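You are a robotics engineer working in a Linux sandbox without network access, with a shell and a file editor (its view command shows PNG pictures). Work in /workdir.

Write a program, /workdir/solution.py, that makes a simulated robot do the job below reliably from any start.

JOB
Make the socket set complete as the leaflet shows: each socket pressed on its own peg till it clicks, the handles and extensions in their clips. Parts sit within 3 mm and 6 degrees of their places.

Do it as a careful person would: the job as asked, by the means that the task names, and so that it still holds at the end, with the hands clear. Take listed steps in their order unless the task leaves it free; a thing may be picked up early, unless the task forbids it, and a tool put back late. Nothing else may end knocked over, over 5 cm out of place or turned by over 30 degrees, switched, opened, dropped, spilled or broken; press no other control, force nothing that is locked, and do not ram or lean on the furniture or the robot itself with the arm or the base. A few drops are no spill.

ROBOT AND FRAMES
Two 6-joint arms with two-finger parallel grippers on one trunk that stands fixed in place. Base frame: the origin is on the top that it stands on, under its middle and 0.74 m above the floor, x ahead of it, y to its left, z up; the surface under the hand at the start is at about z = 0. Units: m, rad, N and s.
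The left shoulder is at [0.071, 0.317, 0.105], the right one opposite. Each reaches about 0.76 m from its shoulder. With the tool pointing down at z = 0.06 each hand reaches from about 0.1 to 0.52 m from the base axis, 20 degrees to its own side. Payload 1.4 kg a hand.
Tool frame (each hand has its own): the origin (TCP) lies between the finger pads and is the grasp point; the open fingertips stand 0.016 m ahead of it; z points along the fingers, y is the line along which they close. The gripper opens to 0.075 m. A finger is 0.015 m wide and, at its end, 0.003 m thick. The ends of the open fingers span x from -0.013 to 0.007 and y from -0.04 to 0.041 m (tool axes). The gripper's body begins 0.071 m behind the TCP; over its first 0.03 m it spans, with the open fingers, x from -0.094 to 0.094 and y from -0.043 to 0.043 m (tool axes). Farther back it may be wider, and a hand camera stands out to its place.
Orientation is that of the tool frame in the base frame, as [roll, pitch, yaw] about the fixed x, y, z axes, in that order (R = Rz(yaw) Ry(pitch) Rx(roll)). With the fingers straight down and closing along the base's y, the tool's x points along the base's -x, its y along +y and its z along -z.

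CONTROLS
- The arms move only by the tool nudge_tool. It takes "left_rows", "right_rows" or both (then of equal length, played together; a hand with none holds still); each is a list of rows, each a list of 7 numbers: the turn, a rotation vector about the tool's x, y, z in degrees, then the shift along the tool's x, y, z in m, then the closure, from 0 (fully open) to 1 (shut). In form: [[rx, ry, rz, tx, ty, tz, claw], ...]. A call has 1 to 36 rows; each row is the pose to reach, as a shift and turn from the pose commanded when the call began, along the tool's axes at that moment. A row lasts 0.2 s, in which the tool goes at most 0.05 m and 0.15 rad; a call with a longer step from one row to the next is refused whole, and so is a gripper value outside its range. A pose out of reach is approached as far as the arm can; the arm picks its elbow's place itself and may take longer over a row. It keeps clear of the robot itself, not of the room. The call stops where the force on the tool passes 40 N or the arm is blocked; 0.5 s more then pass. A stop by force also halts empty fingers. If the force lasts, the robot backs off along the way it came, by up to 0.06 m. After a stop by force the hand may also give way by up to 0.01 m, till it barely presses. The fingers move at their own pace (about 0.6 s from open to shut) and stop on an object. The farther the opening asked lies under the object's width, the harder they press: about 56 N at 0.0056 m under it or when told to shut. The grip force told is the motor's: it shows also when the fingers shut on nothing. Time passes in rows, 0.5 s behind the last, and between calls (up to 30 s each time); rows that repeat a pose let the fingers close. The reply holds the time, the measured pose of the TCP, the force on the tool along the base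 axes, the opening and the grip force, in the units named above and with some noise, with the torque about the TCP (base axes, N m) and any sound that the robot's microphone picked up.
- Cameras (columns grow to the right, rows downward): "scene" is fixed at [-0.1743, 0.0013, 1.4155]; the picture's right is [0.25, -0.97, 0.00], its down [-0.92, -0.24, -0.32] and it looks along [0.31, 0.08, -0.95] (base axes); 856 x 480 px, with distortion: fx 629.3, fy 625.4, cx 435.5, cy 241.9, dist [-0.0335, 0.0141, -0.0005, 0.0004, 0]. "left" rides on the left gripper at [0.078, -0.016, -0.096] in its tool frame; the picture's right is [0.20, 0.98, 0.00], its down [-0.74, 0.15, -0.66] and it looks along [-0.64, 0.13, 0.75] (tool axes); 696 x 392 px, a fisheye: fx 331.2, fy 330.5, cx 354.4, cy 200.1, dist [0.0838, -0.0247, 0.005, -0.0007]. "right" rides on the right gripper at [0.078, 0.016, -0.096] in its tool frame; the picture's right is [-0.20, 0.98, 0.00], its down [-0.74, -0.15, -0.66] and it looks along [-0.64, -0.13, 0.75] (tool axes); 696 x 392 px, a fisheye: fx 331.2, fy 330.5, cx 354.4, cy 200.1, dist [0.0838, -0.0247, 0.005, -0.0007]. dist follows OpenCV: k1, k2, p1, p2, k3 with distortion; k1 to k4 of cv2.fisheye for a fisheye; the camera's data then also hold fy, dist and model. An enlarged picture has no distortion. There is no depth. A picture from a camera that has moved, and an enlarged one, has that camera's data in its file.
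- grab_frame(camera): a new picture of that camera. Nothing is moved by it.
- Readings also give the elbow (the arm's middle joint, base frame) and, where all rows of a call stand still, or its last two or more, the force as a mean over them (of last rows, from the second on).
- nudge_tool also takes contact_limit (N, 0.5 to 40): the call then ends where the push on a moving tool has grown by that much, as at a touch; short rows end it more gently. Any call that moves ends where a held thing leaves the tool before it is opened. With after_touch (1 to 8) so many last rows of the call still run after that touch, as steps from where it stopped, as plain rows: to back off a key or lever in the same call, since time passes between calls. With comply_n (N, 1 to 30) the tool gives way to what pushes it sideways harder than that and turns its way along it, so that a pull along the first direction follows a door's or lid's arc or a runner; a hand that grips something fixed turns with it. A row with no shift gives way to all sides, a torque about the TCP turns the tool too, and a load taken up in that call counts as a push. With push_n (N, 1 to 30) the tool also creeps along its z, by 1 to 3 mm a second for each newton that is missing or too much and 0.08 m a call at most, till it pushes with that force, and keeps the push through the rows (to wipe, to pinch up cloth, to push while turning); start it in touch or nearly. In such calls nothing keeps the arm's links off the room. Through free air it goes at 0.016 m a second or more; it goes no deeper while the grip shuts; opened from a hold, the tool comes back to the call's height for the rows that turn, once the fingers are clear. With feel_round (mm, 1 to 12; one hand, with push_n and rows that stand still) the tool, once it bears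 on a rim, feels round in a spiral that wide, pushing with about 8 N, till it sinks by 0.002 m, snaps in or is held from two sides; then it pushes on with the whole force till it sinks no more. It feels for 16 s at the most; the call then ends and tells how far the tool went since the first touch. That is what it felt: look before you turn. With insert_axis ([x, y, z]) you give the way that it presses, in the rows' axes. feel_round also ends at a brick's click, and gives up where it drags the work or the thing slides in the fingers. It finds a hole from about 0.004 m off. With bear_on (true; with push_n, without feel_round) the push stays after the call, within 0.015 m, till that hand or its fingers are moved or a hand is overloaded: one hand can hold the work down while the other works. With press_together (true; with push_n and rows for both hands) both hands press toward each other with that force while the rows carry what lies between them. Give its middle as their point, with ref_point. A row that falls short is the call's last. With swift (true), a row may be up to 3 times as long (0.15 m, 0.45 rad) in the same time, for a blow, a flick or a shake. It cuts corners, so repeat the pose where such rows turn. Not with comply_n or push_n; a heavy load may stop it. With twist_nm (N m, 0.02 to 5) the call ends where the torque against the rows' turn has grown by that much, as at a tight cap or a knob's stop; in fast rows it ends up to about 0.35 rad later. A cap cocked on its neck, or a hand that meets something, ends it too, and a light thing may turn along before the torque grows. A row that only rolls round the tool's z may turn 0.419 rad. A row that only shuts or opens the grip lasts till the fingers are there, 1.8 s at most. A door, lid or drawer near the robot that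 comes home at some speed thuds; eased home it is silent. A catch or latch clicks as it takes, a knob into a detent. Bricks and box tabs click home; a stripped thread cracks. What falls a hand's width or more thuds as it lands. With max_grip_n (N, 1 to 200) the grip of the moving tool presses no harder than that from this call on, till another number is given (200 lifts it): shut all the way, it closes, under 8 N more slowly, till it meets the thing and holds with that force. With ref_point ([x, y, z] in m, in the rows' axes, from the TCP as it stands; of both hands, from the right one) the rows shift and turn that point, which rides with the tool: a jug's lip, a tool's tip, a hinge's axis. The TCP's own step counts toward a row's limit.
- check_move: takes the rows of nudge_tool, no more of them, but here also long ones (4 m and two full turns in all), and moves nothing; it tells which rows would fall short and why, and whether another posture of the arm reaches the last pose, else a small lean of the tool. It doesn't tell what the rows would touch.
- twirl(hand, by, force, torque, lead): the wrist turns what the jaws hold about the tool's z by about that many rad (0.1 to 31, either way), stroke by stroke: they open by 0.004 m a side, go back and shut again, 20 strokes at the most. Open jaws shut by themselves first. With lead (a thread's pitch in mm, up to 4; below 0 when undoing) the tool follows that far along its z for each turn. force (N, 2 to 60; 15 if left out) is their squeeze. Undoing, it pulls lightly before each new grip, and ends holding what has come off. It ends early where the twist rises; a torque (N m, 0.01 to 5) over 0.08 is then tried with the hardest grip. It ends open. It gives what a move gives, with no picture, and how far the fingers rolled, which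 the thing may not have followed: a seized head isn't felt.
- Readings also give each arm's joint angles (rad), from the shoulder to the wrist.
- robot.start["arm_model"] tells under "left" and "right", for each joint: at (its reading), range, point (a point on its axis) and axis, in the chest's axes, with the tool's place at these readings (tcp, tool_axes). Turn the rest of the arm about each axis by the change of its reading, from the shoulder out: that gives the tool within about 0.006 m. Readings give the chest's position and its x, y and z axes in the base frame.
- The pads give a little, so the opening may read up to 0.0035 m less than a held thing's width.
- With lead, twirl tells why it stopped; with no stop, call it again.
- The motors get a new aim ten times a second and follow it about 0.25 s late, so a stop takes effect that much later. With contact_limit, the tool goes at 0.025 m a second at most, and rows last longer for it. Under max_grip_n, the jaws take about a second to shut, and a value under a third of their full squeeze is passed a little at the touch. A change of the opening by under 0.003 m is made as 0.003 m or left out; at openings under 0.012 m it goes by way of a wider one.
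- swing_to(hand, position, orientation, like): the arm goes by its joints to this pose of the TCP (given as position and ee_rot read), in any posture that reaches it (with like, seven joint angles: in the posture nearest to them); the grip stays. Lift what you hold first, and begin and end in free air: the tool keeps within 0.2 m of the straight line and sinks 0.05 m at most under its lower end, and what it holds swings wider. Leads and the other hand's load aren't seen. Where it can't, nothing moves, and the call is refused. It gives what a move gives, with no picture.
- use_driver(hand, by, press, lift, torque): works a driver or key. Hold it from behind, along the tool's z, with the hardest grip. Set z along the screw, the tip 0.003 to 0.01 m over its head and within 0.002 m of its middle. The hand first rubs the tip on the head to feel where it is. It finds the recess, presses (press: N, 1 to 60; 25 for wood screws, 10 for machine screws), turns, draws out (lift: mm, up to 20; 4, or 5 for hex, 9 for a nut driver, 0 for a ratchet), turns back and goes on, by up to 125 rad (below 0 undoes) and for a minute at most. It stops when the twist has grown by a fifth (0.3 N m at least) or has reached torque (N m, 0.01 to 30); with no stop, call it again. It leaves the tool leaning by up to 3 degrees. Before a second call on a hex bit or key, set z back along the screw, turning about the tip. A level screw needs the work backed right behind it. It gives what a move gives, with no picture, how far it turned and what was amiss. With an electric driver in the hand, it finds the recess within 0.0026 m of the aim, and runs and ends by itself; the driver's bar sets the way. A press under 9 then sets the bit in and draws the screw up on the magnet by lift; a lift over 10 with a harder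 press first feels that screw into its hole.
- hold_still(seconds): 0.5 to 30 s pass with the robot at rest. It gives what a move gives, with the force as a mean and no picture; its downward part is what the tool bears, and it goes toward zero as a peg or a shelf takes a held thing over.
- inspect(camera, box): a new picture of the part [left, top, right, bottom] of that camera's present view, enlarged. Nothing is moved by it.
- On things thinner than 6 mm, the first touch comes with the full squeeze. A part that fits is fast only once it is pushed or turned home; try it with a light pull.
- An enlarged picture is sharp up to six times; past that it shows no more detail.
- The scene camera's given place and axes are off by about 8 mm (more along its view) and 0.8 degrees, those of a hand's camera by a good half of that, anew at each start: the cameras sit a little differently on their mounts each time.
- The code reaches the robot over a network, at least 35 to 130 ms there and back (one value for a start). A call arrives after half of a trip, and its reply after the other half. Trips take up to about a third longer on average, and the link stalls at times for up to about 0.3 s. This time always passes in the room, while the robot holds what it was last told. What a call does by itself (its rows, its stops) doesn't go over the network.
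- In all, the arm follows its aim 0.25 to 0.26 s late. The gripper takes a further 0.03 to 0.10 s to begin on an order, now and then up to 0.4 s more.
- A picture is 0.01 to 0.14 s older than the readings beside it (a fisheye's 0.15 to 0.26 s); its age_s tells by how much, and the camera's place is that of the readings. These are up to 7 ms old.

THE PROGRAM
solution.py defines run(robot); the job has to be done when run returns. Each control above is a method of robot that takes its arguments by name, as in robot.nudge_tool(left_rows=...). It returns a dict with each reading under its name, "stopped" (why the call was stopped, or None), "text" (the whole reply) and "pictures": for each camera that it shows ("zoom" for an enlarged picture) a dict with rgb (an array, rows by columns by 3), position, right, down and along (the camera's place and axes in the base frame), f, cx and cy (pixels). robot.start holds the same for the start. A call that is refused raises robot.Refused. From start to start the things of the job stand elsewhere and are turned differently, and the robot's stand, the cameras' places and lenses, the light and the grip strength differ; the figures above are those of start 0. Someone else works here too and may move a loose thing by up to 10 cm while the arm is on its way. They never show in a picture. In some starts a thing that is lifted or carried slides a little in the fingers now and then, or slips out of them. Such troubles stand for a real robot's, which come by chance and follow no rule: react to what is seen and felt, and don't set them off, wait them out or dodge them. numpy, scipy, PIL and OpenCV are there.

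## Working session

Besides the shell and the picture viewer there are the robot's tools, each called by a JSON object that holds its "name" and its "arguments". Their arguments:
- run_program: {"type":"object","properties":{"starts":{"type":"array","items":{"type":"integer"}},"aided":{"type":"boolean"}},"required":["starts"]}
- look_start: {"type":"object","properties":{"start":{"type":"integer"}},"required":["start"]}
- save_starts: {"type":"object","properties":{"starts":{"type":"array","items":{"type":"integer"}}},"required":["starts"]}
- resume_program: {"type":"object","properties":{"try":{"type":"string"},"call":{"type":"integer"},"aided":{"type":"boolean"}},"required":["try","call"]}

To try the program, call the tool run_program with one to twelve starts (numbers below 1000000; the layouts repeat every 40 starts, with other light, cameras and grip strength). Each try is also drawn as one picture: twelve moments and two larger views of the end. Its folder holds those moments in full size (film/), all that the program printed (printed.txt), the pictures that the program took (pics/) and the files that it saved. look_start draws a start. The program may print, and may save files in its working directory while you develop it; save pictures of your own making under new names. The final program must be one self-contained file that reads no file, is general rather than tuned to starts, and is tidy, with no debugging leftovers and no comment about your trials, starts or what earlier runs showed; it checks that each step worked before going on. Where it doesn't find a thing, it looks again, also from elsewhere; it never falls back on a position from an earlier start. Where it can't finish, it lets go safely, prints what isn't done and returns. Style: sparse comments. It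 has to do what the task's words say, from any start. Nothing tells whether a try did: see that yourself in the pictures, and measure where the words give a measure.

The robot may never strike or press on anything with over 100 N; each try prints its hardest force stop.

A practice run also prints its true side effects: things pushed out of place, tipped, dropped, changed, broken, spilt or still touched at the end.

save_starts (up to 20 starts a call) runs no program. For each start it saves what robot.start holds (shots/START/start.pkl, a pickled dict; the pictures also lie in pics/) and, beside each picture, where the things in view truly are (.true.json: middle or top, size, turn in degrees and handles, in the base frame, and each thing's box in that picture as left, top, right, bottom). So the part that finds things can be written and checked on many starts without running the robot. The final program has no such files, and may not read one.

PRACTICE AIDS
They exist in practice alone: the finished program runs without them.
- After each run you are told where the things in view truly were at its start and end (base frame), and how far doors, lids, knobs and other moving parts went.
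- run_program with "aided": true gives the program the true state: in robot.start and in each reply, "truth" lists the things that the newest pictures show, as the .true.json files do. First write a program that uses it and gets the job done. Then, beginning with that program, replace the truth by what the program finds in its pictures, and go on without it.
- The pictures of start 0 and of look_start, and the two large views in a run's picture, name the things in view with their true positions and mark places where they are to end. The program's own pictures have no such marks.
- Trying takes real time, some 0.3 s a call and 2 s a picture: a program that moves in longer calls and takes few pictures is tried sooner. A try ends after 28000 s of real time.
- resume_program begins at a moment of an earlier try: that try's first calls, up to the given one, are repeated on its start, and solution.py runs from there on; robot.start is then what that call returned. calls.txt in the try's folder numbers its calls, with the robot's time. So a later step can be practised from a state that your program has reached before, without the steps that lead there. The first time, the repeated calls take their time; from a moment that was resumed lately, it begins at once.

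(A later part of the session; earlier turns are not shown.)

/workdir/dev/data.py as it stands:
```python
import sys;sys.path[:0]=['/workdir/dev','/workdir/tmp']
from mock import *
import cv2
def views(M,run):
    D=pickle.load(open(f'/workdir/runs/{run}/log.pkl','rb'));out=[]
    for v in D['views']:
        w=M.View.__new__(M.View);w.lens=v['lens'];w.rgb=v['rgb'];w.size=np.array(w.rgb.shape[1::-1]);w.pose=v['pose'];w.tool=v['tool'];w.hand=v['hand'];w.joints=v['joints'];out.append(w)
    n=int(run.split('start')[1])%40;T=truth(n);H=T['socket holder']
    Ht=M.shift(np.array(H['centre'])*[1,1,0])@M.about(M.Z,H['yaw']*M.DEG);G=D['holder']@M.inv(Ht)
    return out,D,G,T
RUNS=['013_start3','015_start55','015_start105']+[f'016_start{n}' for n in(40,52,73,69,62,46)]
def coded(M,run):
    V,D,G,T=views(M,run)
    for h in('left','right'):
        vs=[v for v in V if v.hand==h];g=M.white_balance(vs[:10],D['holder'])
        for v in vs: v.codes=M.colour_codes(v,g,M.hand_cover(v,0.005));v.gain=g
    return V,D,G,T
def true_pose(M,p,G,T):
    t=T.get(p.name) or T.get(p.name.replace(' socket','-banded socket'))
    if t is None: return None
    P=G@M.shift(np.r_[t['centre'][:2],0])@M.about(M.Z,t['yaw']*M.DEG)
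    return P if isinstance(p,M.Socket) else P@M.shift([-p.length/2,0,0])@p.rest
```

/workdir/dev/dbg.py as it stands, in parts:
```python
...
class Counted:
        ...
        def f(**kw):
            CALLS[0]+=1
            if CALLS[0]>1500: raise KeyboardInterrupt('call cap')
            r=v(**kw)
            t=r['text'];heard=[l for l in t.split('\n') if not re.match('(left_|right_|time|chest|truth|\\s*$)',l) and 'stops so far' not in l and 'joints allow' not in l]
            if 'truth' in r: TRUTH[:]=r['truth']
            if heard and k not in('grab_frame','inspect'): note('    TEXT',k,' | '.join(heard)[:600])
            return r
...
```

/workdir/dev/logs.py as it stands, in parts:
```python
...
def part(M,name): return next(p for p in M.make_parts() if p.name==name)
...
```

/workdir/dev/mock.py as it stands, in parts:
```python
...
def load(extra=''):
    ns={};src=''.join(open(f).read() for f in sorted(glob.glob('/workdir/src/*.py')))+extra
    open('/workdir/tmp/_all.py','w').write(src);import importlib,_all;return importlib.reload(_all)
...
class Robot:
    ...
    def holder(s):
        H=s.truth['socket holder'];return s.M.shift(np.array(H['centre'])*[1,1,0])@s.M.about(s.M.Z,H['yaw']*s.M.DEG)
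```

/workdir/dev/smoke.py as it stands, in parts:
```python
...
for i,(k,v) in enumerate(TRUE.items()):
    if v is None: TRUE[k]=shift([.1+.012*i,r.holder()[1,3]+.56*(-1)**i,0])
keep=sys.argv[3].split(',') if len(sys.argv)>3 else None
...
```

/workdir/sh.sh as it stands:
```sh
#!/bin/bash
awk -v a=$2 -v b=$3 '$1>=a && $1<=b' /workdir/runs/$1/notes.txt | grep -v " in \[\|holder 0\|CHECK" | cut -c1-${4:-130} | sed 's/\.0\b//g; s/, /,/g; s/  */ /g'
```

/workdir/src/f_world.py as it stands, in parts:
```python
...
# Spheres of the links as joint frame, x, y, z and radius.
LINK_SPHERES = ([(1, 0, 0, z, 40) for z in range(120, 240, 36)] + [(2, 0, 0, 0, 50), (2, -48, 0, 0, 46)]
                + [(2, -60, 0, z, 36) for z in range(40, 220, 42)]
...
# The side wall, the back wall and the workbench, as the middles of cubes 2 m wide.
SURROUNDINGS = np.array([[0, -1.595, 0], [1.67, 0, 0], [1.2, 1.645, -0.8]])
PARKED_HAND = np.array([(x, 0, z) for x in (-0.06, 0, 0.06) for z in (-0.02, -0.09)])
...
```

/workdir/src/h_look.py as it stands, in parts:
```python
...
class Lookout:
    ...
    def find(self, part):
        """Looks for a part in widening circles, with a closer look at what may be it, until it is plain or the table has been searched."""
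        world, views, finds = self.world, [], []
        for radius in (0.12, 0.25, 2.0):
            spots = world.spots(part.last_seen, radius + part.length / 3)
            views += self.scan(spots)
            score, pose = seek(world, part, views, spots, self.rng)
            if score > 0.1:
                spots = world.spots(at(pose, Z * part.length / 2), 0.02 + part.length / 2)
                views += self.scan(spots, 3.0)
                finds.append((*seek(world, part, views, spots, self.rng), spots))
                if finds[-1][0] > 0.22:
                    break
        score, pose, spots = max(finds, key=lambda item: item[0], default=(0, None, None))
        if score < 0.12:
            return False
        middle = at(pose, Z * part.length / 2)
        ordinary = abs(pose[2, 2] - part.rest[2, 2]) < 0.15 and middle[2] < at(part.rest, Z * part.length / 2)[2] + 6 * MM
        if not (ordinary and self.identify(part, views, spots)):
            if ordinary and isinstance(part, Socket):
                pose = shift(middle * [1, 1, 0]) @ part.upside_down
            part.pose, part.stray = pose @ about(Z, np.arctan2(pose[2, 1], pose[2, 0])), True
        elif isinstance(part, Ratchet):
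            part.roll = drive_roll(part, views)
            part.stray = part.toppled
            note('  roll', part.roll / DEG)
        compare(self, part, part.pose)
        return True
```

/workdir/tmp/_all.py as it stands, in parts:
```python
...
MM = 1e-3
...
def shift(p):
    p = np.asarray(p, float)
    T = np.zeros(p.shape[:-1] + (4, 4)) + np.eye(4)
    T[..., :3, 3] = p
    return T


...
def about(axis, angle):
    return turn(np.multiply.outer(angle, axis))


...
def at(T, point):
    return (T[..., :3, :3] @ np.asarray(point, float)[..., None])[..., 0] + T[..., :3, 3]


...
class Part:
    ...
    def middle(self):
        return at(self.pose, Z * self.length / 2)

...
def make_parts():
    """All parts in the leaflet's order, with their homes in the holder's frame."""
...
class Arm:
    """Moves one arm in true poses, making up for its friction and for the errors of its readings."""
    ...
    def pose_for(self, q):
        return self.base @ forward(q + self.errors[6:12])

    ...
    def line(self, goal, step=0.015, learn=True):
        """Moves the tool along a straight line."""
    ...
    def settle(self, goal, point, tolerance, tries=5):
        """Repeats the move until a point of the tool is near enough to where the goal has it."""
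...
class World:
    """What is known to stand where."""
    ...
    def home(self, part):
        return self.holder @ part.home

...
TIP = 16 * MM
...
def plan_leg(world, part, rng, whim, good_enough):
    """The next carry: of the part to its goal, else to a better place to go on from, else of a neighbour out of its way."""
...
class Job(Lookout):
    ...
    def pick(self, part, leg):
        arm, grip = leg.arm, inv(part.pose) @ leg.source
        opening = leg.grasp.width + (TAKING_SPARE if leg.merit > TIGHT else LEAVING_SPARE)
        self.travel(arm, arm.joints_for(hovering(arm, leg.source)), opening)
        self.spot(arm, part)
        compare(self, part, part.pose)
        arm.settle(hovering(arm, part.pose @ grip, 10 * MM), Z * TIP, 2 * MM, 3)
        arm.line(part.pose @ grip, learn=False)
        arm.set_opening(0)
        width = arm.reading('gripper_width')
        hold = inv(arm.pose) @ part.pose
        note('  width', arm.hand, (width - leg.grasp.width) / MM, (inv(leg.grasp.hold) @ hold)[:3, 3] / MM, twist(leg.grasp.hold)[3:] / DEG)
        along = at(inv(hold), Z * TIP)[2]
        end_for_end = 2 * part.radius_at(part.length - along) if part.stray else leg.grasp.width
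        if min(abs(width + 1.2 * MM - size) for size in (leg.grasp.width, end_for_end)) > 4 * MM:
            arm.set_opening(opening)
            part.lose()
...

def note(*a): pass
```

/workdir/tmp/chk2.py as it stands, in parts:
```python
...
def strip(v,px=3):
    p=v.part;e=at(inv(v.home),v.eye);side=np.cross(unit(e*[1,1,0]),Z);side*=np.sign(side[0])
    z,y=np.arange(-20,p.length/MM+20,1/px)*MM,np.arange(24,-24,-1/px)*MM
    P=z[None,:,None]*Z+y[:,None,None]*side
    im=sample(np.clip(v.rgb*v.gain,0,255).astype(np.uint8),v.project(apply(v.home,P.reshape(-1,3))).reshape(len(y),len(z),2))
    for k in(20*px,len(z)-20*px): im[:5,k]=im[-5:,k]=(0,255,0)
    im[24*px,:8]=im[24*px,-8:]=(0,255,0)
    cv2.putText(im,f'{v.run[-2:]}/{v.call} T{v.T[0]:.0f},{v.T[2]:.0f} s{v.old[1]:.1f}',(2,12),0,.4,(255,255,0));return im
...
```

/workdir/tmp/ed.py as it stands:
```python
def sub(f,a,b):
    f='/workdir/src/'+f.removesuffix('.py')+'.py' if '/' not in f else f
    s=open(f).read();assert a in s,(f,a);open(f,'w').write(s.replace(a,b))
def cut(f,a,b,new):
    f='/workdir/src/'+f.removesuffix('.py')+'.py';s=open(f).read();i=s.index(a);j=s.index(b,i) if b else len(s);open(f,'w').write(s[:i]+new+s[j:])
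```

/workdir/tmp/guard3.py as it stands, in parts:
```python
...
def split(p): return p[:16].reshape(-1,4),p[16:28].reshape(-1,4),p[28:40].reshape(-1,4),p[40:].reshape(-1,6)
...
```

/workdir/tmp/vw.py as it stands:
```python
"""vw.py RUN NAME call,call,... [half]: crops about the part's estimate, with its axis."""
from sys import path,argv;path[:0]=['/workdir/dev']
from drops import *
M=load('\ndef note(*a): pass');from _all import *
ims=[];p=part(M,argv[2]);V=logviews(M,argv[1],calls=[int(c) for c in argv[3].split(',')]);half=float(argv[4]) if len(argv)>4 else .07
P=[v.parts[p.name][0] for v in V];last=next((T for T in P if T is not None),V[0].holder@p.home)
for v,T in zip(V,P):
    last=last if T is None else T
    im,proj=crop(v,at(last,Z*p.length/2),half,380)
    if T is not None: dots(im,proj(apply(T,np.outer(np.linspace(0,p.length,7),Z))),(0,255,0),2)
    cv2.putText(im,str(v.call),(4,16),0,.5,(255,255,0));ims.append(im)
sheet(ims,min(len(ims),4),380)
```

```bash
cd /workdir && cat > tmp/sm.sh <<'EOF'
for n in "$@"; do V=1 python dev/smoke.py $n 0 2>&1 | python -c "
import sys,re
L=sys.stdin.read().strip().split('\n')
legs=[x for x in L[-1].split('; ') if not x.startswith('  check')]
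print($n,L[-3][:60] if len(L)>2 else '',L[-2][:120],len(legs),[x for x in legs if not x.startswith('LEG') or float(x.split()[-2])<5])"; done
EOF
(bash tmp/sm.sh 37 29 39 14 5 4 9 > tmp/o1.txt 2>&1 &) ; sleep 3; bash tmp/sm.sh 2 23 18 19 27 30 0 > tmp/o2.txt 2>&1; sleep 20; cat tmp/o1.txt tmp/o2.txt
```

```text
Still running in the background as job /tmp/bash_jobs.1000/298b33baffeb (pid 539).
```

```bash
cd /workdir && sleep 30; cat tmp/o1.txt tmp/o2.txt
```

```text
37 The set is complete. left [] calls 567 103 s Counter({'NO WAY grey socket': 1}) [] 24 ['NO WAY grey socket [ 232. -381.   19.]', 'LEG deep yellow socket right -36.1 home']
29 Not done: grey socket, deep yellow socket, deep blue socket, left ['grey socket', 'deep yellow socket', 'deep blue socket', 'spinner handle', 'long extension'] calls 408 83 s Counte 32 ['NO WAY grey socket [ 232. -384.   19.]', 'NO WAY deep yellow socket [ 256. -384.   33.]', 'NO WAY deep blue socket [ 280. -384.   33.]', 'NO WAY grey socket [ 232. -384.   19.]', 'NO WAY deep yellow socket [ 256. -384.   33.]', 'NO WAY deep blue socket [ 280. -384.   33.]', 'NO WAY grey socket [ 232. -384.   19.]', 'NO WAY deep yellow socket [ 256. -384.   33.]', 'NO WAY deep blue socket [ 280. -384.   33.]', 'NO WAY grey socket [ 232. -384.   19.]', 'NO WAY deep yellow socket [ 256. -384.   33.]', 'NO WAY deep blue socket [ 280. -384.   33.]']
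39 The set is complete. left [] calls 545 91 s Counter({'NO WAY grey socket': 1}) [] 23 ['NO WAY grey socket [ 232. -379.   19.]', 'LEG deep yellow socket right -35.7 home', 'LEG spinner handle left 0.7 home']
14 Not done: grey socket, deep yellow socket, deep blue socket. left ['grey socket', 'deep yellow socket', 'deep blue socket'] calls 507 88 s Counter({'NO WAY grey socket': 4, 'NO WAY  30 ['NO WAY grey socket [ 232. -385.   19.]', 'NO WAY deep yellow socket [ 256. -385.   33.]', 'NO WAY deep blue socket [ 280. -385.   33.]', 'NO WAY grey socket [ 232. -385.   19.]', 'NO WAY deep yellow socket [ 256. -385.   33.]', 'NO WAY deep blue socket [ 280. -385.   33.]', 'NO WAY grey socket [ 232. -385.   19.]', 'NO WAY deep yellow socket [ 256. -385.   33.]', 'NO WAY deep blue socket [ 280. -385.   33.]', 'NO WAY grey socket [ 232. -385.   19.]', 'NO WAY deep yellow socket [ 256. -385.   33.]', 'NO WAY deep blue socket [ 280. -385.   33.]']
5 Not done: grey socket, deep yellow socket, deep blue socket. left ['grey socket', 'deep yellow socket', 'deep blue socket'] calls 548 99 s Counter({'NO WAY grey socket': 4, 'NO WAY  32 ['NO WAY grey socket [ 232. -384.   19.]', 'NO WAY deep yellow socket [ 256. -384.   33.]', 'NO WAY deep blue socket [ 280. -384.   33.]', 'NO WAY grey socket [ 232. -384.   19.]', 'NO WAY deep yellow socket [ 256. -384.   33.]', 'NO WAY deep blue socket [ 280. -384.   33.]', 'NO WAY grey socket [ 232. -384.   19.]', 'NO WAY deep yellow socket [ 256. -384.   33.]', 'NO WAY deep blue socket [ 280. -384.   33.]', 'NO WAY grey socket [ 232. -384.   19.]', 'NO WAY deep yellow socket [ 256. -384.   33.]', 'NO WAY deep blue socket [ 280. -384.   33.]']
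4 Not done: grey socket, deep yellow socket, deep blue socket, left ['grey socket', 'deep yellow socket', 'deep blue socket', 'spinner handle'] calls 486 98 s Counter({'NO WAY grey so 33 ['NO WAY grey socket [ 232. -361.   19.]', 'NO WAY deep yellow socket [ 256. -361.   33.]', 'NO WAY deep blue socket [ 280. -361.   33.]', 'NO WAY spinner handle [525. 398.  13.]', 'NO WAY grey socket [ 232. -361.   19.]', 'NO WAY deep yellow socket [ 256. -361.   33.]', 'NO WAY deep blue socket [ 280. -361.   33.]', 'NO WAY spinner handle [525. 398.  13.]', 'NO WAY grey socket [ 232. -361.   19.]', 'NO WAY deep yellow socket [ 256. -361.   33.]', 'NO WAY deep blue socket [ 280. -361.   33.]', 'NO WAY spinner handle [525. 398.  13.]', 'NO WAY grey socket [ 232. -361.   19.]', 'NO WAY deep yellow socket [ 256. -361.   33.]', 'NO WAY deep blue socket [ 280. -361.   33.]', 'NO WAY spinner handle [525. 398.  13.]']
9 The set is complete. left [] calls 550 92 s Counter({'NO WAY grey socket': 1}) [] 23 ['NO WAY grey socket [ 232. -379.   19.]', 'LEG deep yellow socket right -35.7 home']
2 Not done: grey socket, deep yellow socket, deep blue socket. left ['grey socket', 'deep yellow socket', 'deep blue socket'] calls 549 94 s Counter({'NO WAY grey socket': 4, 'NO WAY  33 ['NO WAY grey socket [ 232. -827.   19.]', 'NO WAY deep yellow socket [ 256. -827.   33.]', 'NO WAY deep blue socket [ 280. -827.   33.]', 'NO WAY grey socket [ 232. -827.   19.]', 'NO WAY deep yellow socket [ 256. -827.   33.]', 'NO WAY deep blue socket [ 280. -827.   33.]', 'NO WAY grey socket [ 232. -827.   19.]', 'NO WAY deep yellow socket [ 256. -827.   33.]', 'NO WAY deep blue socket [ 280. -827.   33.]', 'NO WAY grey socket [ 232. -827.   19.]', 'NO WAY deep yellow socket [ 256. -827.   33.]', 'NO WAY deep blue socket [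 280. -827.   33.]']
23 Not done: grey socket, deep yellow socket, deep blue socket. left ['grey socket', 'deep yellow socket', 'deep blue socket'] calls 562 84 s Counter({'NO WAY grey socket': 4, 'NO WAY  34 ['NO WAY grey socket [ 232. -831.   19.]', 'NO WAY deep yellow socket [ 256. -831.   33.]', 'NO WAY deep blue socket [ 280. -831.   33.]', 'NO WAY grey socket [ 232. -831.   19.]', 'NO WAY deep yellow socket [ 256. -831.   33.]', 'NO WAY deep blue socket [ 280. -831.   33.]', 'NO WAY grey socket [ 232. -831.   19.]', 'NO WAY deep yellow socket [ 256. -831.   33.]', 'NO WAY deep blue socket [ 280. -831.   33.]', 'NO WAY grey socket [ 232. -831.   19.]', 'NO WAY deep yellow socket [ 256. -831.   33.]', 'NO WAY deep blue socket [ 280. -831.   33.]']
18 Not done: grey socket, deep yellow socket, deep blue socket. left ['grey socket', 'deep yellow socket', 'deep blue socket'] calls 540 94 s Counter({'NO WAY grey socket': 4, 'NO WAY  31 ['NO WAY grey socket [ 232. -376.   19.]', 'NO WAY deep yellow socket [ 256. -376.   33.]', 'NO WAY deep blue socket [ 280. -376.   33.]', 'NO WAY grey socket [ 232. -376.   19.]', 'NO WAY deep yellow socket [ 256. -376.   33.]', 'NO WAY deep blue socket [ 280. -376.   33.]', 'NO WAY grey socket [ 232. -376.   19.]', 'NO WAY deep yellow socket [ 256. -376.   33.]', 'NO WAY deep blue socket [ 280. -376.   33.]', 'NO WAY grey socket [ 232. -376.   19.]', 'NO WAY deep yellow socket [ 256. -376.   33.]', 'NO WAY deep blue socket [ 280. -376.   33.]']
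19 Not done: grey socket, deep yellow socket, deep blue socket. left ['grey socket', 'deep yellow socket', 'deep blue socket'] calls 521 96 s Counter({'NO WAY grey socket': 4, 'NO WAY  31 ['NO WAY grey socket [ 232. -375.   19.]', 'NO WAY deep yellow socket [ 256. -375.   33.]', 'NO WAY deep blue socket [ 280. -375.   33.]', 'NO WAY grey socket [ 232. -375.   19.]', 'NO WAY deep yellow socket [ 256. -375.   33.]', 'NO WAY deep blue socket [ 280. -375.   33.]', 'NO WAY grey socket [ 232. -375.   19.]', 'NO WAY deep yellow socket [ 256. -375.   33.]', 'NO WAY deep blue socket [ 280. -375.   33.]', 'NO WAY grey socket [ 232. -375.   19.]', 'NO WAY deep yellow socket [ 256. -375.   33.]', 'NO WAY deep blue socket [ 280. -375.   33.]']
27 Not done: grey socket, deep yellow socket, deep blue socket. left ['grey socket', 'deep yellow socket', 'deep blue socket'] calls 521 82 s Counter({'NO WAY grey socket': 4, 'NO WAY  31 ['NO WAY grey socket [ 232. -366.   19.]', 'NO WAY deep yellow socket [ 256. -366.   33.]', 'NO WAY deep blue socket [ 280. -366.   33.]', 'NO WAY grey socket [ 232. -366.   19.]', 'NO WAY deep yellow socket [ 256. -366.   33.]', 'NO WAY deep blue socket [ 280. -366.   33.]', 'NO WAY grey socket [ 232. -366.   19.]', 'NO WAY deep yellow socket [ 256. -366.   33.]', 'NO WAY deep blue socket [ 280. -366.   33.]', 'NO WAY grey socket [ 232. -366.   19.]', 'NO WAY deep yellow socket [ 256. -366.   33.]', 'NO WAY deep blue socket [ 280. -366.   33.]']
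30 Not done: grey socket, deep yellow socket, deep blue socket. left ['grey socket', 'deep yellow socket', 'deep blue socket'] calls 507 84 s Counter({'NO WAY grey socket': 4, 'NO WAY  30 ['NO WAY grey socket [ 232. -370.   19.]', 'NO WAY deep yellow socket [ 256. -370.   33.]', 'NO WAY deep blue socket [ 280. -370.   33.]', 'LEG short extension right 4.8 home', 'NO WAY grey socket [ 232. -370.   19.]', 'NO WAY deep yellow socket [ 256. -370.   33.]', 'NO WAY deep blue socket [ 280. -370.   33.]', 'NO WAY grey socket [ 232. -370.   19.]', 'NO WAY deep yellow socket [ 256. -370.   33.]', 'NO WAY deep blue socket [ 280. -370.   33.]', 'NO WAY grey socket [ 232. -370.   19.]', 'NO WAY deep yellow socket [ 256. -370.   33.]', 'NO WAY deep blue socket [ 280. -370.   33.]']
0 Not done: grey socket, deep yellow socket, deep blue socket. left ['grey socket', 'deep yellow socket', 'deep blue socket'] calls 549 104 s Counter({'NO WAY grey socket': 4, 'NO WAY 32 ['NO WAY grey socket [ 232. -373.   19.]', 'NO WAY deep yellow socket [ 256. -373.   33.]', 'NO WAY deep blue socket [ 280. -373.   33.]', 'NO WAY grey socket [ 232. -373.   19.]', 'NO WAY deep yellow socket [ 256. -373.   33.]', 'NO WAY deep blue socket [ 280. -373.   33.]', 'NO WAY grey socket [ 232. -373.   19.]', 'NO WAY deep yellow socket [ 256. -373.   33.]', 'NO WAY deep blue socket [ 280. -373.   33.]', 'NO WAY grey socket [ 232. -373.   19.]', 'NO WAY deep yellow socket [ 256. -373.   33.]', 'NO WAY deep blue socket [ 280. -373.   33.]']
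```

```bash
cd /workdir && cat > tmp/e1.py <<'EOF'
import sys
sys.path.insert(0, 'tmp')
from ed import *
sub('f_world', "[[0, -1.595, 0], [1.67, 0, 0], [1.2, 1.645, -0.8]]", "[[0, -1.61, 0], [1.68, 0, 0], [1.2, 1.65, -0.8]]")
sub('f_world', "[(2, 0, 0, 0, 50), (2, -48, 0, 0, 46)]", "[(2, 0, 0, 0, 64), (2, -48, 0, 0, 54)]")
EOF
python tmp/e1.py; sed -i 's/shift(\[.1+.012\*i,r.holder()\[1,3\]+.56\*(-1)\*\*i,0\])/shift([-.06+.025*i,r.holder()[1,3]+.53*(-1)**i,0])/' dev/smoke.py; grep -n "025\*i" dev/smoke.py | cut -c1-120
sed -i "s/print(\$n,L\[-3\].*/print(\$n,L[-3][:160] if len(L)>2 else '',len(legs),sorted({x for x in legs if not x.startswith('LEG') or float(x.split()[-2])<5}))\"; done/" tmp/sm.sh
(bash tmp/sm.sh 37 29 2 > tmp/o1.txt 2>&1 &) ; sleep 3; bash tmp/sm.sh 4 23 14 > tmp/o2.txt 2>&1; sleep 20; cat tmp/o1.txt tmp/o2.txt
```

```text
8:    if v is None: TRUE[k]=shift([-.06+.025*i,r.holder()[1,3]+.53*(-1)**i,0])
37 The set is complete. 22 []
29 The set is complete. 22 []
2 The set is complete. 24 []
4 Not done: spinner handle. 25 ['NO WAY spinner handle [525. 398.  13.]']
23 The set is complete. 25 []
14 The set is complete. 21 []
```

```bash
cd /workdir && cat > tmp/pl.py <<'EOF'
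"""plans every part from the first checkpoint of the runs, seating them in order; prints weak merits"""
import pickle,sys,glob,re,time,numpy as np
sys.path[:0]=['dev']
from drops import *
M=load('\ndef note(*a): pass')
from _all import *
for d in sys.argv[1:]:
    d=glob.glob('runs/'+d)[0]
    ck=pickle.load(open(min(glob.glob(d+'/ck_*'),key=lambda f:int(f.split('_')[-1][:-4])),'rb'))
    arms=[]
    for a in ck['arms']:
        b=Arm.__new__(Arm);b.__dict__.update(a);b.held=None;b.__dict__.setdefault('refused',[]);arms.append(b)
    w=World(arms);w.__dict__.update(ck['world']);w.table_middle=w.holder[:3,3];rng=np.random.default_rng(0);out=[]
    for p in w.parts: p.pose,p.seated=ck['parts'][p.name]
    for p in w.parts:
        for attempt in range(5):
            if p.seated or p.pose is None: break
            leg=plan_leg(w,p,rng,0,6-2*attempt)
            if leg.part is None: out.append('NO WAY '+p.name);break
            if leg.merit<5 or leg.rest is not None: out.append(f'{leg.part.name.replace(" socket","")} {leg.arm.hand[0]}{leg.merit:.0f}'+'r'*(leg.rest is not None))
            if leg.rest is None: p.pose,p.seated=w.home(p),True
            else: leg.part.pose=leg.rest
    print(d[5:],int(d.split('start')[1])%40,out,flush=True)
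EOF
(python tmp/pl.py 044_start44 054_start77 053_start109 054_start79 049_start54 047_start5 045_start49 044_start58 > tmp/o1.txt 2>&1 &); sleep 3; python tmp/pl.py 049_start59 042_start67 053_start70 053_start72 052_start64 049_start80 052_start82 052_start63 > tmp/o2.txt 2>&1; sleep 15; cat tmp/o1.txt tmp/o2.txt
```

```text
044_start44 4 ['spinner handle l7r', 'long extension r7r']
054_start77 37 ['orange r14r', 'spinner handle l9r', 'long extension r7r']
053_start109 29 ['spinner handle l8r', 'long extension r7r']
054_start79 39 ['long extension r7r']
049_start54 14 ['long extension r7r']
047_start5 5 ['long extension r6r']
045_start49 9 ['long extension r6r']
049_start59 19 ['spinner handle l9r', 'long extension r7r']
042_start67 27 ['spinner handle l9r', 'long extension r8r']
053_start70 30 ['short extension r5', 'long extension r7r']
053_start72 32 ['spinner handle l9r', 'long extension r7r']
052_start64 24 ['long extension r8r']
049_start80 0 ['orange r13r', 'spinner handle l8r', 'long extension r7r']
052_start82 2 ['ratchet handle l10r', 'spinner handle l10r']
052_start63 23 ['ratchet handle l11r', 'spinner handle r7r', 'long extension r7r']
```

```bash
cd /workdir && grep -E "seek|LEG|TROUBLE|identify|spot|width" runs/054_start79/notes.txt | awk '$1>=364 && $1<=560' | cut -c1-200; python tmp/vw.py 054_start79 "grey socket" 368,409,440,468,497,526,555,557 0.06
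```

```text
365 spot grey socket 0.66 0.0 [0.6, 0.0, 0.0]
369   width right -15.54 [0.2, -1.1, 3.6] [-0.0, -140.0, -0.0]
370 TROUBLE missed the grey socket
386   seek grey socket [49.0, 49.0, 41.0, 38.3, 34.7, 44.5, 40.3] [280.2, -77.1, 12.9] [1.0, -0.1, -0.3]
394   seek grey socket [50.8, 50.8, 46.5, 44.0, 42.2, 43.5, 41.0] [280.2, -77.2, 13.0] [1.0, -0.1, -0.3]
394 LEG deep yellow socket left 13.33 rest
398 spot deep yellow socket 0.63 0.0 [0.0, -0.6, 0.0]
401   width left -1.07 [-0.6, -0.2, 1.1] [-0.0, -170.0, -0.0]
407 LEG grey socket left 8.5 rest
409 spot grey socket 0.62 1.81 [5.5, 3.4, 0.0]
412   width left -3.5 [1.8, 1.9, 4.6] [0.0, -90.0, 0.0]
413 TROUBLE something slipped out of the left hand
431   seek grey socket [52.2, 52.2, 46.6, 32.4, 31.3, 42.6, 38.6] [372.9, -80.8, 12.2] [-0.1, 1.0, -0.3]
437   seek grey socket [55.9, 55.9, 51.2, 45.2, 42.1, 44.4, 44.9] [374.4, -80.8, 11.0] [-0.2, 1.0, -0.1]
437 LEG grey socket right 8.54 rest
439 spot grey socket 0.68 1.82 [-3.0, 4.9, -0.0]
442   width right -1.0 [0.4, 0.2, -0.2] [0.0, -90.0, 0.0]
460   seek grey socket [52.7, 52.7, 44.3, 36.3, 38.9, 33.4, 32.8] [308.7, -118.5, 13.1] [0.8, 0.6, -0.3]
466   seek grey socket [53.4, 53.4, 46.1, 47.8, 49.2, 33.7, 37.7] [308.7, -117.7, 12.2] [0.8, 0.6, -0.3]
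466 LEG grey socket right 9.1 rest
468 spot grey socket 0.65 1.82 [0.3, -0.8, -0.0]
471   width right -1.2 [1.1, -0.9, 0.4] [0.0, -90.0, 0.0]
489   seek grey socket [47.2, 47.2, 42.4, 44.4, 41.0, 41.2, 37.8] [324.9, -148.1, 11.1] [-0.1, 1.0, -0.2]
495   seek grey socket [51.9, 51.9, 43.3, 39.1, 46.6, 43.8, 48.2] [323.9, -146.9, 11.8] [0.0, 1.0, -0.2]
495 LEG grey socket right 9.51 rest
497 spot grey socket 0.61 1.82 [1.0, 3.1, 0.0]
500   width right -1.5 [1.0, 1.6, -0.2] [0.0, -90.0, 0.0]
518   seek grey socket [53.2, 53.2, 45.4, 42.4, 47.6, 42.4, 45.1] [239.9, -94.7, 11.4] [0.6, -0.8, -0.2]
524   seek grey socket [57.8, 57.8, 49.7, 43.2, 48.0, 47.0, 50.1] [239.7, -94.4, 11.8] [0.5, -0.8, -0.2]
524 LEG grey socket right -0.57 rest
526 spot grey socket 0.62 1.26 [-5.3, -1.6, 0.0]
529   width right -1.54 [0.1, 0.6, 0.8] [0.0, 124.0, 0.0]
547   seek grey socket [35.8, 35.8, 18.9, 17.2, 27.6, 29.3, 20.8] [305.4, -100.8, 19.3] [0.0, -0.0, 1.0]
553   seek grey socket [37.6, 37.6, 18.1, 29.5, 19.5, 31.0, 21.0] [305.7, -100.7, 19.1] [0.0, -0.0, 1.0]
553   identify grey socket 8.62
553 LEG grey socket left 13.77 home
557 spot grey socket 0.82 0.0 [-0.6, 0.0, 0.0]
560   width left -1.04 [-1.1, 0.3, -1.6] [-0.0, -160.0, -0.0]
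```

View /workdir/tmp/a.png

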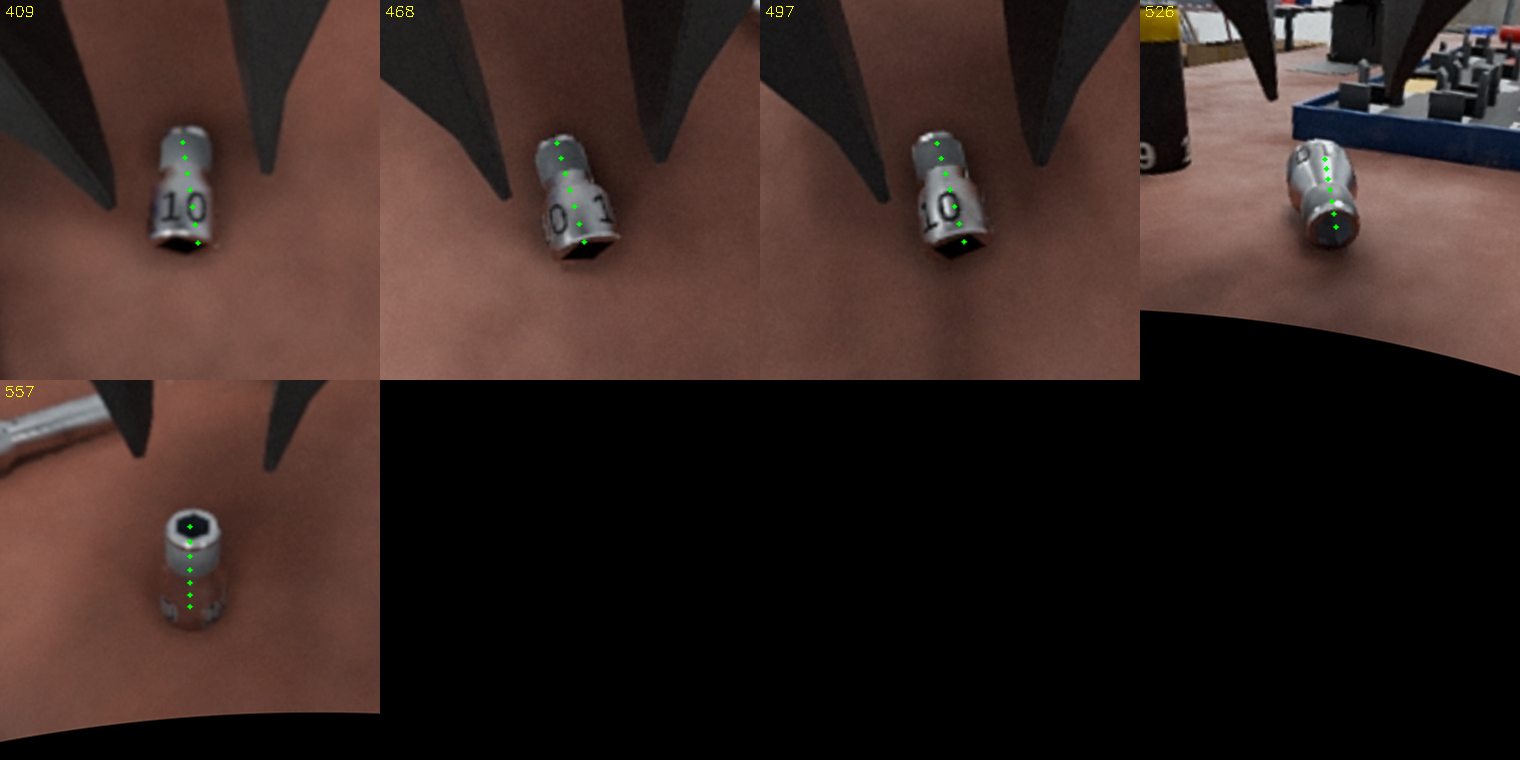

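```bash
cd /workdir && ./sh.sh 054_start79 358 371; grep -B8 "missed the" runs/05*/notes.txt | grep -E "spot|width|missed|VS" | cut -c1-170
```

```text
358 TEXT nudge_tool heard: snap
358 push 14 [0.4,0.7,-0.1] [-0.5,0.1,13.9]
361 LEG grey socket right 11.68 home
365 spot grey socket 0.66 0 [0.6,0,0]
365 VS est [379.1,-48.2,-12]
369 width right -15.54 [0.2,-1.1,3.6] [-0,-140,-0]
370 TROUBLE missed the grey socket
runs/052_start65/notes.txt-268 spot pink socket 0.68 0.0 [8.6, 8.6, 0.0]
runs/052_start65/notes.txt-268    VS est [90.4, -0.1, -12.0] true [66.6, 31.6, -12.0] tilt 0.0 yaw 131.0
runs/052_start65/notes.txt-271   width right -22.19 [0.3, 0.2, 1.0] [-0.0, -170.0, -0.0]
runs/052_start65/notes.txt:272 TROUBLE missed the pink socket
runs/054_start77/notes.txt-356 spot grey socket 0.74 0.0 [-1.2, -1.8, 0.0]
runs/054_start77/notes.txt-356    VS est [378.0, 64.4, -12.0]
runs/054_start77/notes.txt-360   width left 4.66 [0.4, -1.3, 6.4] [-0.0, -150.0, -0.0]
runs/054_start77/notes.txt:361 TROUBLE missed the grey socket
runs/054_start79/notes.txt-365 spot grey socket 0.66 0.0 [0.6, 0.0, 0.0]
runs/054_start79/notes.txt-365    VS est [379.1, -48.2, -12.0]
runs/054_start79/notes.txt-369   width right -15.54 [0.2, -1.1, 3.6] [-0.0, -140.0, -0.0]
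runs/054_start79/notes.txt:370 TROUBLE missed the grey socket
```

```bash
cd /workdir && ./sh.sh 054_start77 354 361 | head -20; grep -A12 "^361 LEG grey" runs/054_start79/notes.txt;  grep -A10 "^354 LEG grey" runs/054_start77/notes.txt; python - <<'EOF'
import glob,re,numpy as np,collections
R=collections.defaultdict(list)
for f in sorted(glob.glob('/workdir/runs/04[9]*/notes.txt')+glob.glob('/workdir/runs/05[234]*/notes.txt')):
    leg=None
    for l in open(f):
        m=re.search(r'LEG (.*) (left|right) (\S+) (\w+)',l)
        if m: leg=m.groups()
        m=re.search(r'width (\w+) (\S+) (\[.*?\]) (\[.*?\])',l)
        if m and leg[3]=='home' and 'socket' in leg[0]: R[leg[0]].append((float(m[2]),*eval(m[3])))
for k,v in R.items():
    v=np.array(v);print(k,len(v),'z',np.sort(v[:,3]).round(1)[[0,1,len(v)//2,-3,-2,-1]],'w',np.sort(v[:,0])[[0,1,-2,-1]])
EOF
```

```text
354 LEG grey socket left 13.23 home
356 spot grey socket 0.74 0 [-1.2,-1.8,0]
356 VS est [378,64.4,-12]
360 width left 4.66 [0.4,-1.3,6.4] [-0,-150,-0]
361 TROUBLE missed the grey socket
361 LEG grey socket right 11.68 home
365 spot grey socket 0.66 0.0 [0.6, 0.0, 0.0]
365    VS est [379.1, -48.2, -12.0]
366      in [-1.8, -1.2, -4.4]
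367      in [-1.1, 0.8, -1.2]
369   width right -15.54 [0.2, -1.1, 3.6] [-0.0, -140.0, -0.0]
370 TROUBLE missed the grey socket
374    holder 0.0 604.0 0.57 [-1.1, 0.4, -0.4]
376    holder 0.0 378.0 0.82 [0.1, -0.2, 0.5]
378    holder 0.0 0.0 0.0 [-0.0, 0.0, -0.0]
380    holder 0.0 0.0 0.0 [0.0, 0.0, -0.0]
382    holder 0.0 201.0 0.72 [-0.3, 0.0, 0.7]
384    holder 0.0 550.0 0.73 [0.0, -0.1, 0.4]
354 LEG grey socket left 13.23 home
356 spot grey socket 0.74 0.0 [-1.2, -1.8, 0.0]
356    VS est [378.0, 64.4, -12.0]
357      in [3.3, 0.8, 0.2]
358      in [1.7, 0.5, -1.3]
360   width left 4.66 [0.4, -1.3, 6.4] [-0.0, -150.0, -0.0]
361 TROUBLE missed the grey socket
367    holder 0.0 154.0 0.78 [-1.2, 1.0, -0.2]
369    holder 0.0 244.0 0.49 [-1.9, -0.6, -0.5]
371    holder 0.0 608.0 0.62 [-0.0, 0.3, 0.2]
373    holder 0.0 11.0 1.0 [0.0, 0.0, -0.0]
red socket 26 z [-1.  -0.6  0.3  1.2  1.2  1.4] w [-1.96 -1.96 -0.86 -0.76]
orange socket 26 z [-1.8 -1.3 -0.   1.6  1.8  2.8] w [-1.9 -1.9 -0.7 -0.7]
yellow socket 25 z [-2.1 -0.6  0.2  1.2  1.7  1.7] w [-1.91 -1.81 -0.91 -0.91]
green socket 24 z [-3.  -1.4  0.2  1.3  1.6  2.5] w [-1.72 -1.72 -0.92 -0.92]
teal socket 25 z [-1.9 -1.9  0.2  2.8  5.4  6.5] w [-1.66 -1.66 -1.06 -0.86]
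blue socket 25 z [-1.2 -0.8  0.4  1.4  1.5  1.8] w [-1.67 -1.67 -0.97 -0.87]
purple socket 24 z [-1.4 -1.   0.1  1.6  1.8  1.9] w [-1.71 -1.61 -1.01 -1.01]
pink socket 26 z [-1.5 -1.1  0.6  2.2  2.2  2.9] w [-22.19  -1.89  -1.39  -1.39]
brown socket 27 z [-0.4 -0.4  0.4  1.5  1.9  2.2] w [-1.86 -1.76 -1.46 -1.36]
white socket 25 z [-2.  -1.8  0.2  1.9  2.1  4.9] w [-2.03 -1.83 -1.33 -1.33]
black socket 24 z [-0.8 -0.4  0.6  1.7  2.   3.8] w [-1.9 -1.8 -1.3 -1.2]
grey socket 29 z [-3.9 -2.1  0.2  1.5  3.6  6.4] w [-15.54  -1.54  -1.04   4.66]
deep red socket 25 z [-2.8 -1.4  0.   0.9  1.   1. ] w [-1.83 -1.63 -0.83 -0.73]
deep yellow socket 25 z [-1.1 -1.  -0.2  1.7  2.6  2.7] w [-1.47 -1.47 -0.87 -0.77]
deep green socket 24 z [-2.4 -1.7  0.6  1.3  1.3  1.4] w [-1.61 -1.61 -0.91 -0.91]
deep blue socket 26 z [-2.8 -2.2  0.1  2.9  3.3  3.3] w [-1.49 -1.39 -0.89 -0.79]
```

```bash
cd /workdir && cat > tmp/mv.py <<'EOF'
import pickle,sys,glob,numpy as np
sys.path[:0]=['dev']
from drops import *
M=load('\ndef note(*a): pass')
from _all import *
np.set_printoptions(precision=3,suppress=True,linewidth=200)
d='runs/'+sys.argv[1];ck=pickle.load(open(max(glob.glob(d+'/ck_*'),key=lambda f:int(f.split('_')[-1][:-4])),'rb'))
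arms={}
for a in ck['arms']:
    b=Arm.__new__(Arm);b.__dict__.update(a);arms[b.hand]=b
for m in pickle.load(open(d+'/moves.pkl','rb')):
    if int(sys.argv[2])<=m['call']<=int(sys.argv[3]):
        a=arms[m['hand']];T=a.pose_for(m['q'])
        print(m['call'],m['hand'][0],'aim',m['a'],'q-a',((m['q']-m['a'])*1000).round(),m['F'],'tip',(at(T,Z*TIP)*1000).round(1),'z',T[:3,2].round(2),'edges',(m['edges']*1000).round().tolist() if m['call']==int(sys.argv[2]) else '')
EOF
python tmp/mv.py 054_start77 355 361; python tmp/mv.py 054_start79 364 370; python tmp/vw.py 054_start79 "grey socket" 365,374,376,382 0.08
```

```text
355 l aim [-0.966  0.921  0.689  0.963  0.107  0.244] q-a [  6. -21.  12.  21.  -9. -11.] [-8.2, 11.7, -4.0] tip [ 372.3 -173.8   69.8] z [ 0.17 -0.47 -0.86] edges [[-3.0, -16.0, -18.0, -13.0, -13.0, -9.0], [4.0, 14.0, 14.0, 9.0, 5.0, 10.0]]
357 l aim [-0.972  0.868  0.879  0.821  0.108  0.209] q-a [  9.  24. -29.  25. -10.  14.] [6.3, -7.2, 3.0] tip [ 372.3 -176.7   35.9] z [ 0.17 -0.47 -0.87] edges 
358 l aim [-0.973  0.864  0.887  0.817  0.109  0.207] q-a [  7.  25. -27.  23. -12.  13.] [6.4, -9.4, 1.6] tip [ 370.7 -177.    34.4] z [ 0.17 -0.47 -0.87] edges 
359 l aim [-0.973  0.861  0.932  0.775  0.11   0.206] q-a [  6.  29. -18.  19. -12.  12.] [7.8, -10.2, 1.7] tip [ 369.4 -175.6   19.2] z [ 0.17 -0.46 -0.87] edges 
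360 l aim [-0.973  0.861  0.932  0.775  0.11   0.206] q-a [  6.  30. -18.  13. -13.   8.] [5.8, -6.9, 0.9] tip [ 370.2 -176.8   19.4] z [ 0.17 -0.47 -0.87] edges 
361 l aim [-0.973  0.861  0.932  0.775  0.11   0.206] q-a [  6.  32. -21.  15. -11.   9.] [1.9, -1.8, -1.1] tip [ 369.9 -177.1   19.4] z [ 0.17 -0.47 -0.87] edges 
364 r aim [ 0.301 -0.594  2.516  0.624 -0.474 -0.62 ] q-a [ -4.   9. -16.  20.  14.  13.] [3.4, -0.9, 2.9] tip [ 260.2 -179.7   65.7] z [ 0.33  0.56 -0.76] edges [[-8.0, -26.0, -16.0, -22.0, -8.0, -10.0], [5.0, 21.0, 21.0, 16.0, 9.0, 9.0]]
366 r aim [ 0.301 -0.509  2.62   0.484 -0.475 -0.62 ] q-a [ -3. -15.  -8.  16.  14.   9.] [-0.4, -1.3, 3.3] tip [ 259.2 -180.2   29.1] z [ 0.31  0.56 -0.77] edges 
367 r aim [ 0.301 -0.549  2.583  0.525 -0.476 -0.587] q-a [  0.   9.  26. -23.  14.  -4.] [0.6, -0.1, -4.3] tip [ 259.4 -178.5   33.1] z [ 0.32  0.56 -0.76] edges 
368 r aim [ 0.287 -0.496  2.649  0.436 -0.478 -0.617] q-a [11. -9. -5. 12. 14. 13.] [-1.7, 1.5, 2.3] tip [ 259.4 -179.8   19.6] z [ 0.31  0.56 -0.77] edges 
369 r aim [ 0.287 -0.496  2.649  0.436 -0.478 -0.617] q-a [ 4. -8. -5.  7.  6.  6.] [-1.9, 1.6, 2.6] tip [ 260.7 -179.7   20. ] z [ 0.32  0.56 -0.76] edges 
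370 r aim [ 0.287 -0.496  2.649  0.436 -0.478 -0.617] q-a [ 5. -8. -4.  6.  7.  5.] [-1.6, 1.6, 2.0] tip [ 260.9 -179.8   19.8] z [ 0.32  0.56 -0.76] edges 
```

```bash
cd /workdir && python - <<'EOF'
import glob,re,numpy as np,sys
sys.path[:0]=['dev']
from drops import *
M=load('\ndef note(*a): pass')
R={p.name:p.radius*1000 for p in M.make_parts()}
for f in sorted(glob.glob('/workdir/runs/04[3-9]*/notes.txt')+glob.glob('/workdir/runs/05*/notes.txt')):
    L=open(f).read().split('\n');out=[]
    for i,l in enumerate(L[:-3]):
        m=re.search(r'seek (.*socket) (\[.*?\]) (\[.*?\]) (\[.*?\])',l)
        if m and 'VS' in L[i+1]:
            mid,ax=eval(m[3]),eval(m[4])
            if abs(ax[2])<.75:
                t=re.search(r'tilt (\S+)',L[i+1])
                out.append(f"{m[1][:-7]} dz{mid[2]-R[m[1]]:.0f} a{ax[2]} t{t[1][:-2] if t else '?'}")
    if out: print(f[14:26],'; '.join(out))
EOF
```

```text
045_start41/ yellow dz1 a-0.0 t90; yellow dz1 a-0.0 t90; grey dz0 a-0.2 t?; grey dz1 a-0.3 t?; grey dz0 a-0.2 t?; deep yellow dz17 a0.1 t?; deep yellow dz-0 a0.0 t?
045_start45/ green dz14 a-0.1 t90; deep yellow dz12 a-0.0 t?; deep yellow dz1 a-0.0 t?
045_start47/ blue dz1 a-0.0 t90; blue dz1 a0.0 t90; blue dz12 a-0.0 t90; blue dz0 a-0.0 t90; deep blue dz13 a-0.0 t?; deep blue dz12 a-0.0 t?; deep blue dz12 a-0.0 t?; deep blue dz-0 a-0.0 t?
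045_start49/ brown dz13 a-0.1 t92; brown dz2 a-0.1 t92
045_start53/ brown dz13 a-0.1 t92; brown dz1 a-0.1 t92; deep blue dz15 a0.1 t?; orange dz0 a0.3 t180; orange dz-0 a0.2 t70
045_start57/ pink dz1 a-0.1 t90; pink dz1 a-0.1 t90; deep yellow dz29 a0.6 t?
049_start54/ red dz-1 a0.3 t66; red dz-0 a0.0 t90
052_start63/ deep blue dz-0 a-0.0 t?
052_start82/ blue dz1 a-0.1 t90; blue dz0 a0.0 t90
053_start109 pink dz13 a-0.0 t90
053_start66/ grey dz0 a-0.2 t?; grey dz0 a-0.1 t?
054_start79/ grey dz2 a-0.3 t?; grey dz0 a-0.1 t?; grey dz1 a-0.3 t?; grey dz1 a-0.2 t?; grey dz1 a-0.2 t?
```

```bash
cd /workdir && cat > tmp/e1.py <<'EOF'
import sys
sys.path.insert(0, 'tmp')
from ed import *
sub('h_look', """                pose = shift(middle * [1, 1, 0]) @ part.upside_down
""", """                pose = shift(middle * [1, 1, 0]) @ part.upside_down
            elif isinstance(part, Socket) and -0.4 < pose[2, 2] < 0 and middle[2] < part.radius + 3 * MM:
                heading = about(Z, np.arctan2(pose[1, 2], pose[0, 2]))
                pose = shift(middle * [1, 1, 0]) @ heading @ shift(-X * part.length / 2) @ part.on_its_side
""")
sub('i_job', """        arm.line(part.pose @ grip, learn=False)
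""", """        if isinstance(part, Socket) and not part.stray:
            arm.settle(part.pose @ grip, Z * TIP, 2 * MM, 2)
        else:
            arm.line(part.pose @ grip, learn=False)
""")
EOF
python tmp/e1.py; sed -n '/def find(self, part)/,$p' src/h_look.py; cat dev/x3.py
```

```text
    def find(self, part):
        """Looks for a part in widening circles, with a closer look at what may be it, until it is plain or the table has been searched."""
        world, views, finds = self.world, [], []
        for radius in (0.12, 0.25, 2.0):
            spots = world.spots(part.last_seen, radius + part.length / 3)
            views += self.scan(spots)
            score, pose = seek(world, part, views, spots, self.rng)
            if score > 0.1:
                spots = world.spots(at(pose, Z * part.length / 2), 0.02 + part.length / 2)
                views += self.scan(spots, 3.0)
                finds.append((*seek(world, part, views, spots, self.rng), spots))
                if finds[-1][0] > 0.22:
                    break
        score, pose, spots = max(finds, key=lambda item: item[0], default=(0, None, None))
        if score < 0.12:
            return False
        middle = at(pose, Z * part.length / 2)
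        ordinary = abs(pose[2, 2] - part.rest[2, 2]) < 0.15 and middle[2] < at(part.rest, Z * part.length / 2)[2] + 6 * MM
        if not (ordinary and self.identify(part, views, spots)):
            if ordinary and isinstance(part, Socket):
                pose = shift(middle * [1, 1, 0]) @ part.upside_down
            elif isinstance(part, Socket) and -0.4 < pose[2, 2] < 0 and middle[2] < part.radius + 3 * MM:
                heading = about(Z, np.arctan2(pose[1, 2], pose[0, 2]))
                pose = shift(middle * [1, 1, 0]) @ heading @ shift(-X * part.length / 2) @ part.on_its_side
            part.pose, part.stray = pose @ about(Z, np.arctan2(pose[2, 1], pose[2, 0])), True
        elif isinstance(part, Ratchet):
            part.roll = drive_roll(part, views)
            part.stray = part.toppled
            note('  roll', part.roll / DEG)
        compare(self, part, part.pose)
        return True

def drop(self,arm):
    part=arm.held;w=self.world;rng=self.rng2;self.drops.remove(part)
    if rng.random()<.55:
        for _ in range(40):
            goal=shift(np.r_[rng.normal(0,[.04,.07]),rng.uniform(0,.05)])@arm.pose
            m=at(inv(w.holder)@goal@arm.hold,Z*part.length/2)
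            if (abs(m[:2])<HOLDER_HALF).all() and arm.reaches(goal) and w.slack(arm,arm.joints_for(goal)[None],arm.width+.012)[0]>.012:
                self.travel(arm,arm.joints_for(goal));break
    part.pose=arm.pose@arm.hold;arm.held=None;arm.set_opening(arm.width+12*MM);part.lose()
    raise Trouble('INJECTED')
_ss,_st,_i2=Job.seat_socket,Job.seat_tool,Job.__init__
Job.seat_socket=lambda self,arm: drop(self,arm) if arm.held in self.drops else _ss(self,arm)
Job.seat_tool=lambda self,arm: drop(self,arm) if arm.held in self.drops else _st(self,arm)
def _j(self,robot):
    _i2(self,robot);self.rng2=np.random.default_rng(int(abs(robot.start['left_position'][1])*1e4)+7)
    self.drops=[self.world.parts[self.rng2.integers(a,b)] for a,b in((0,8),(8,12),(12,16),(16,20))]
Job.__init__=_j
```

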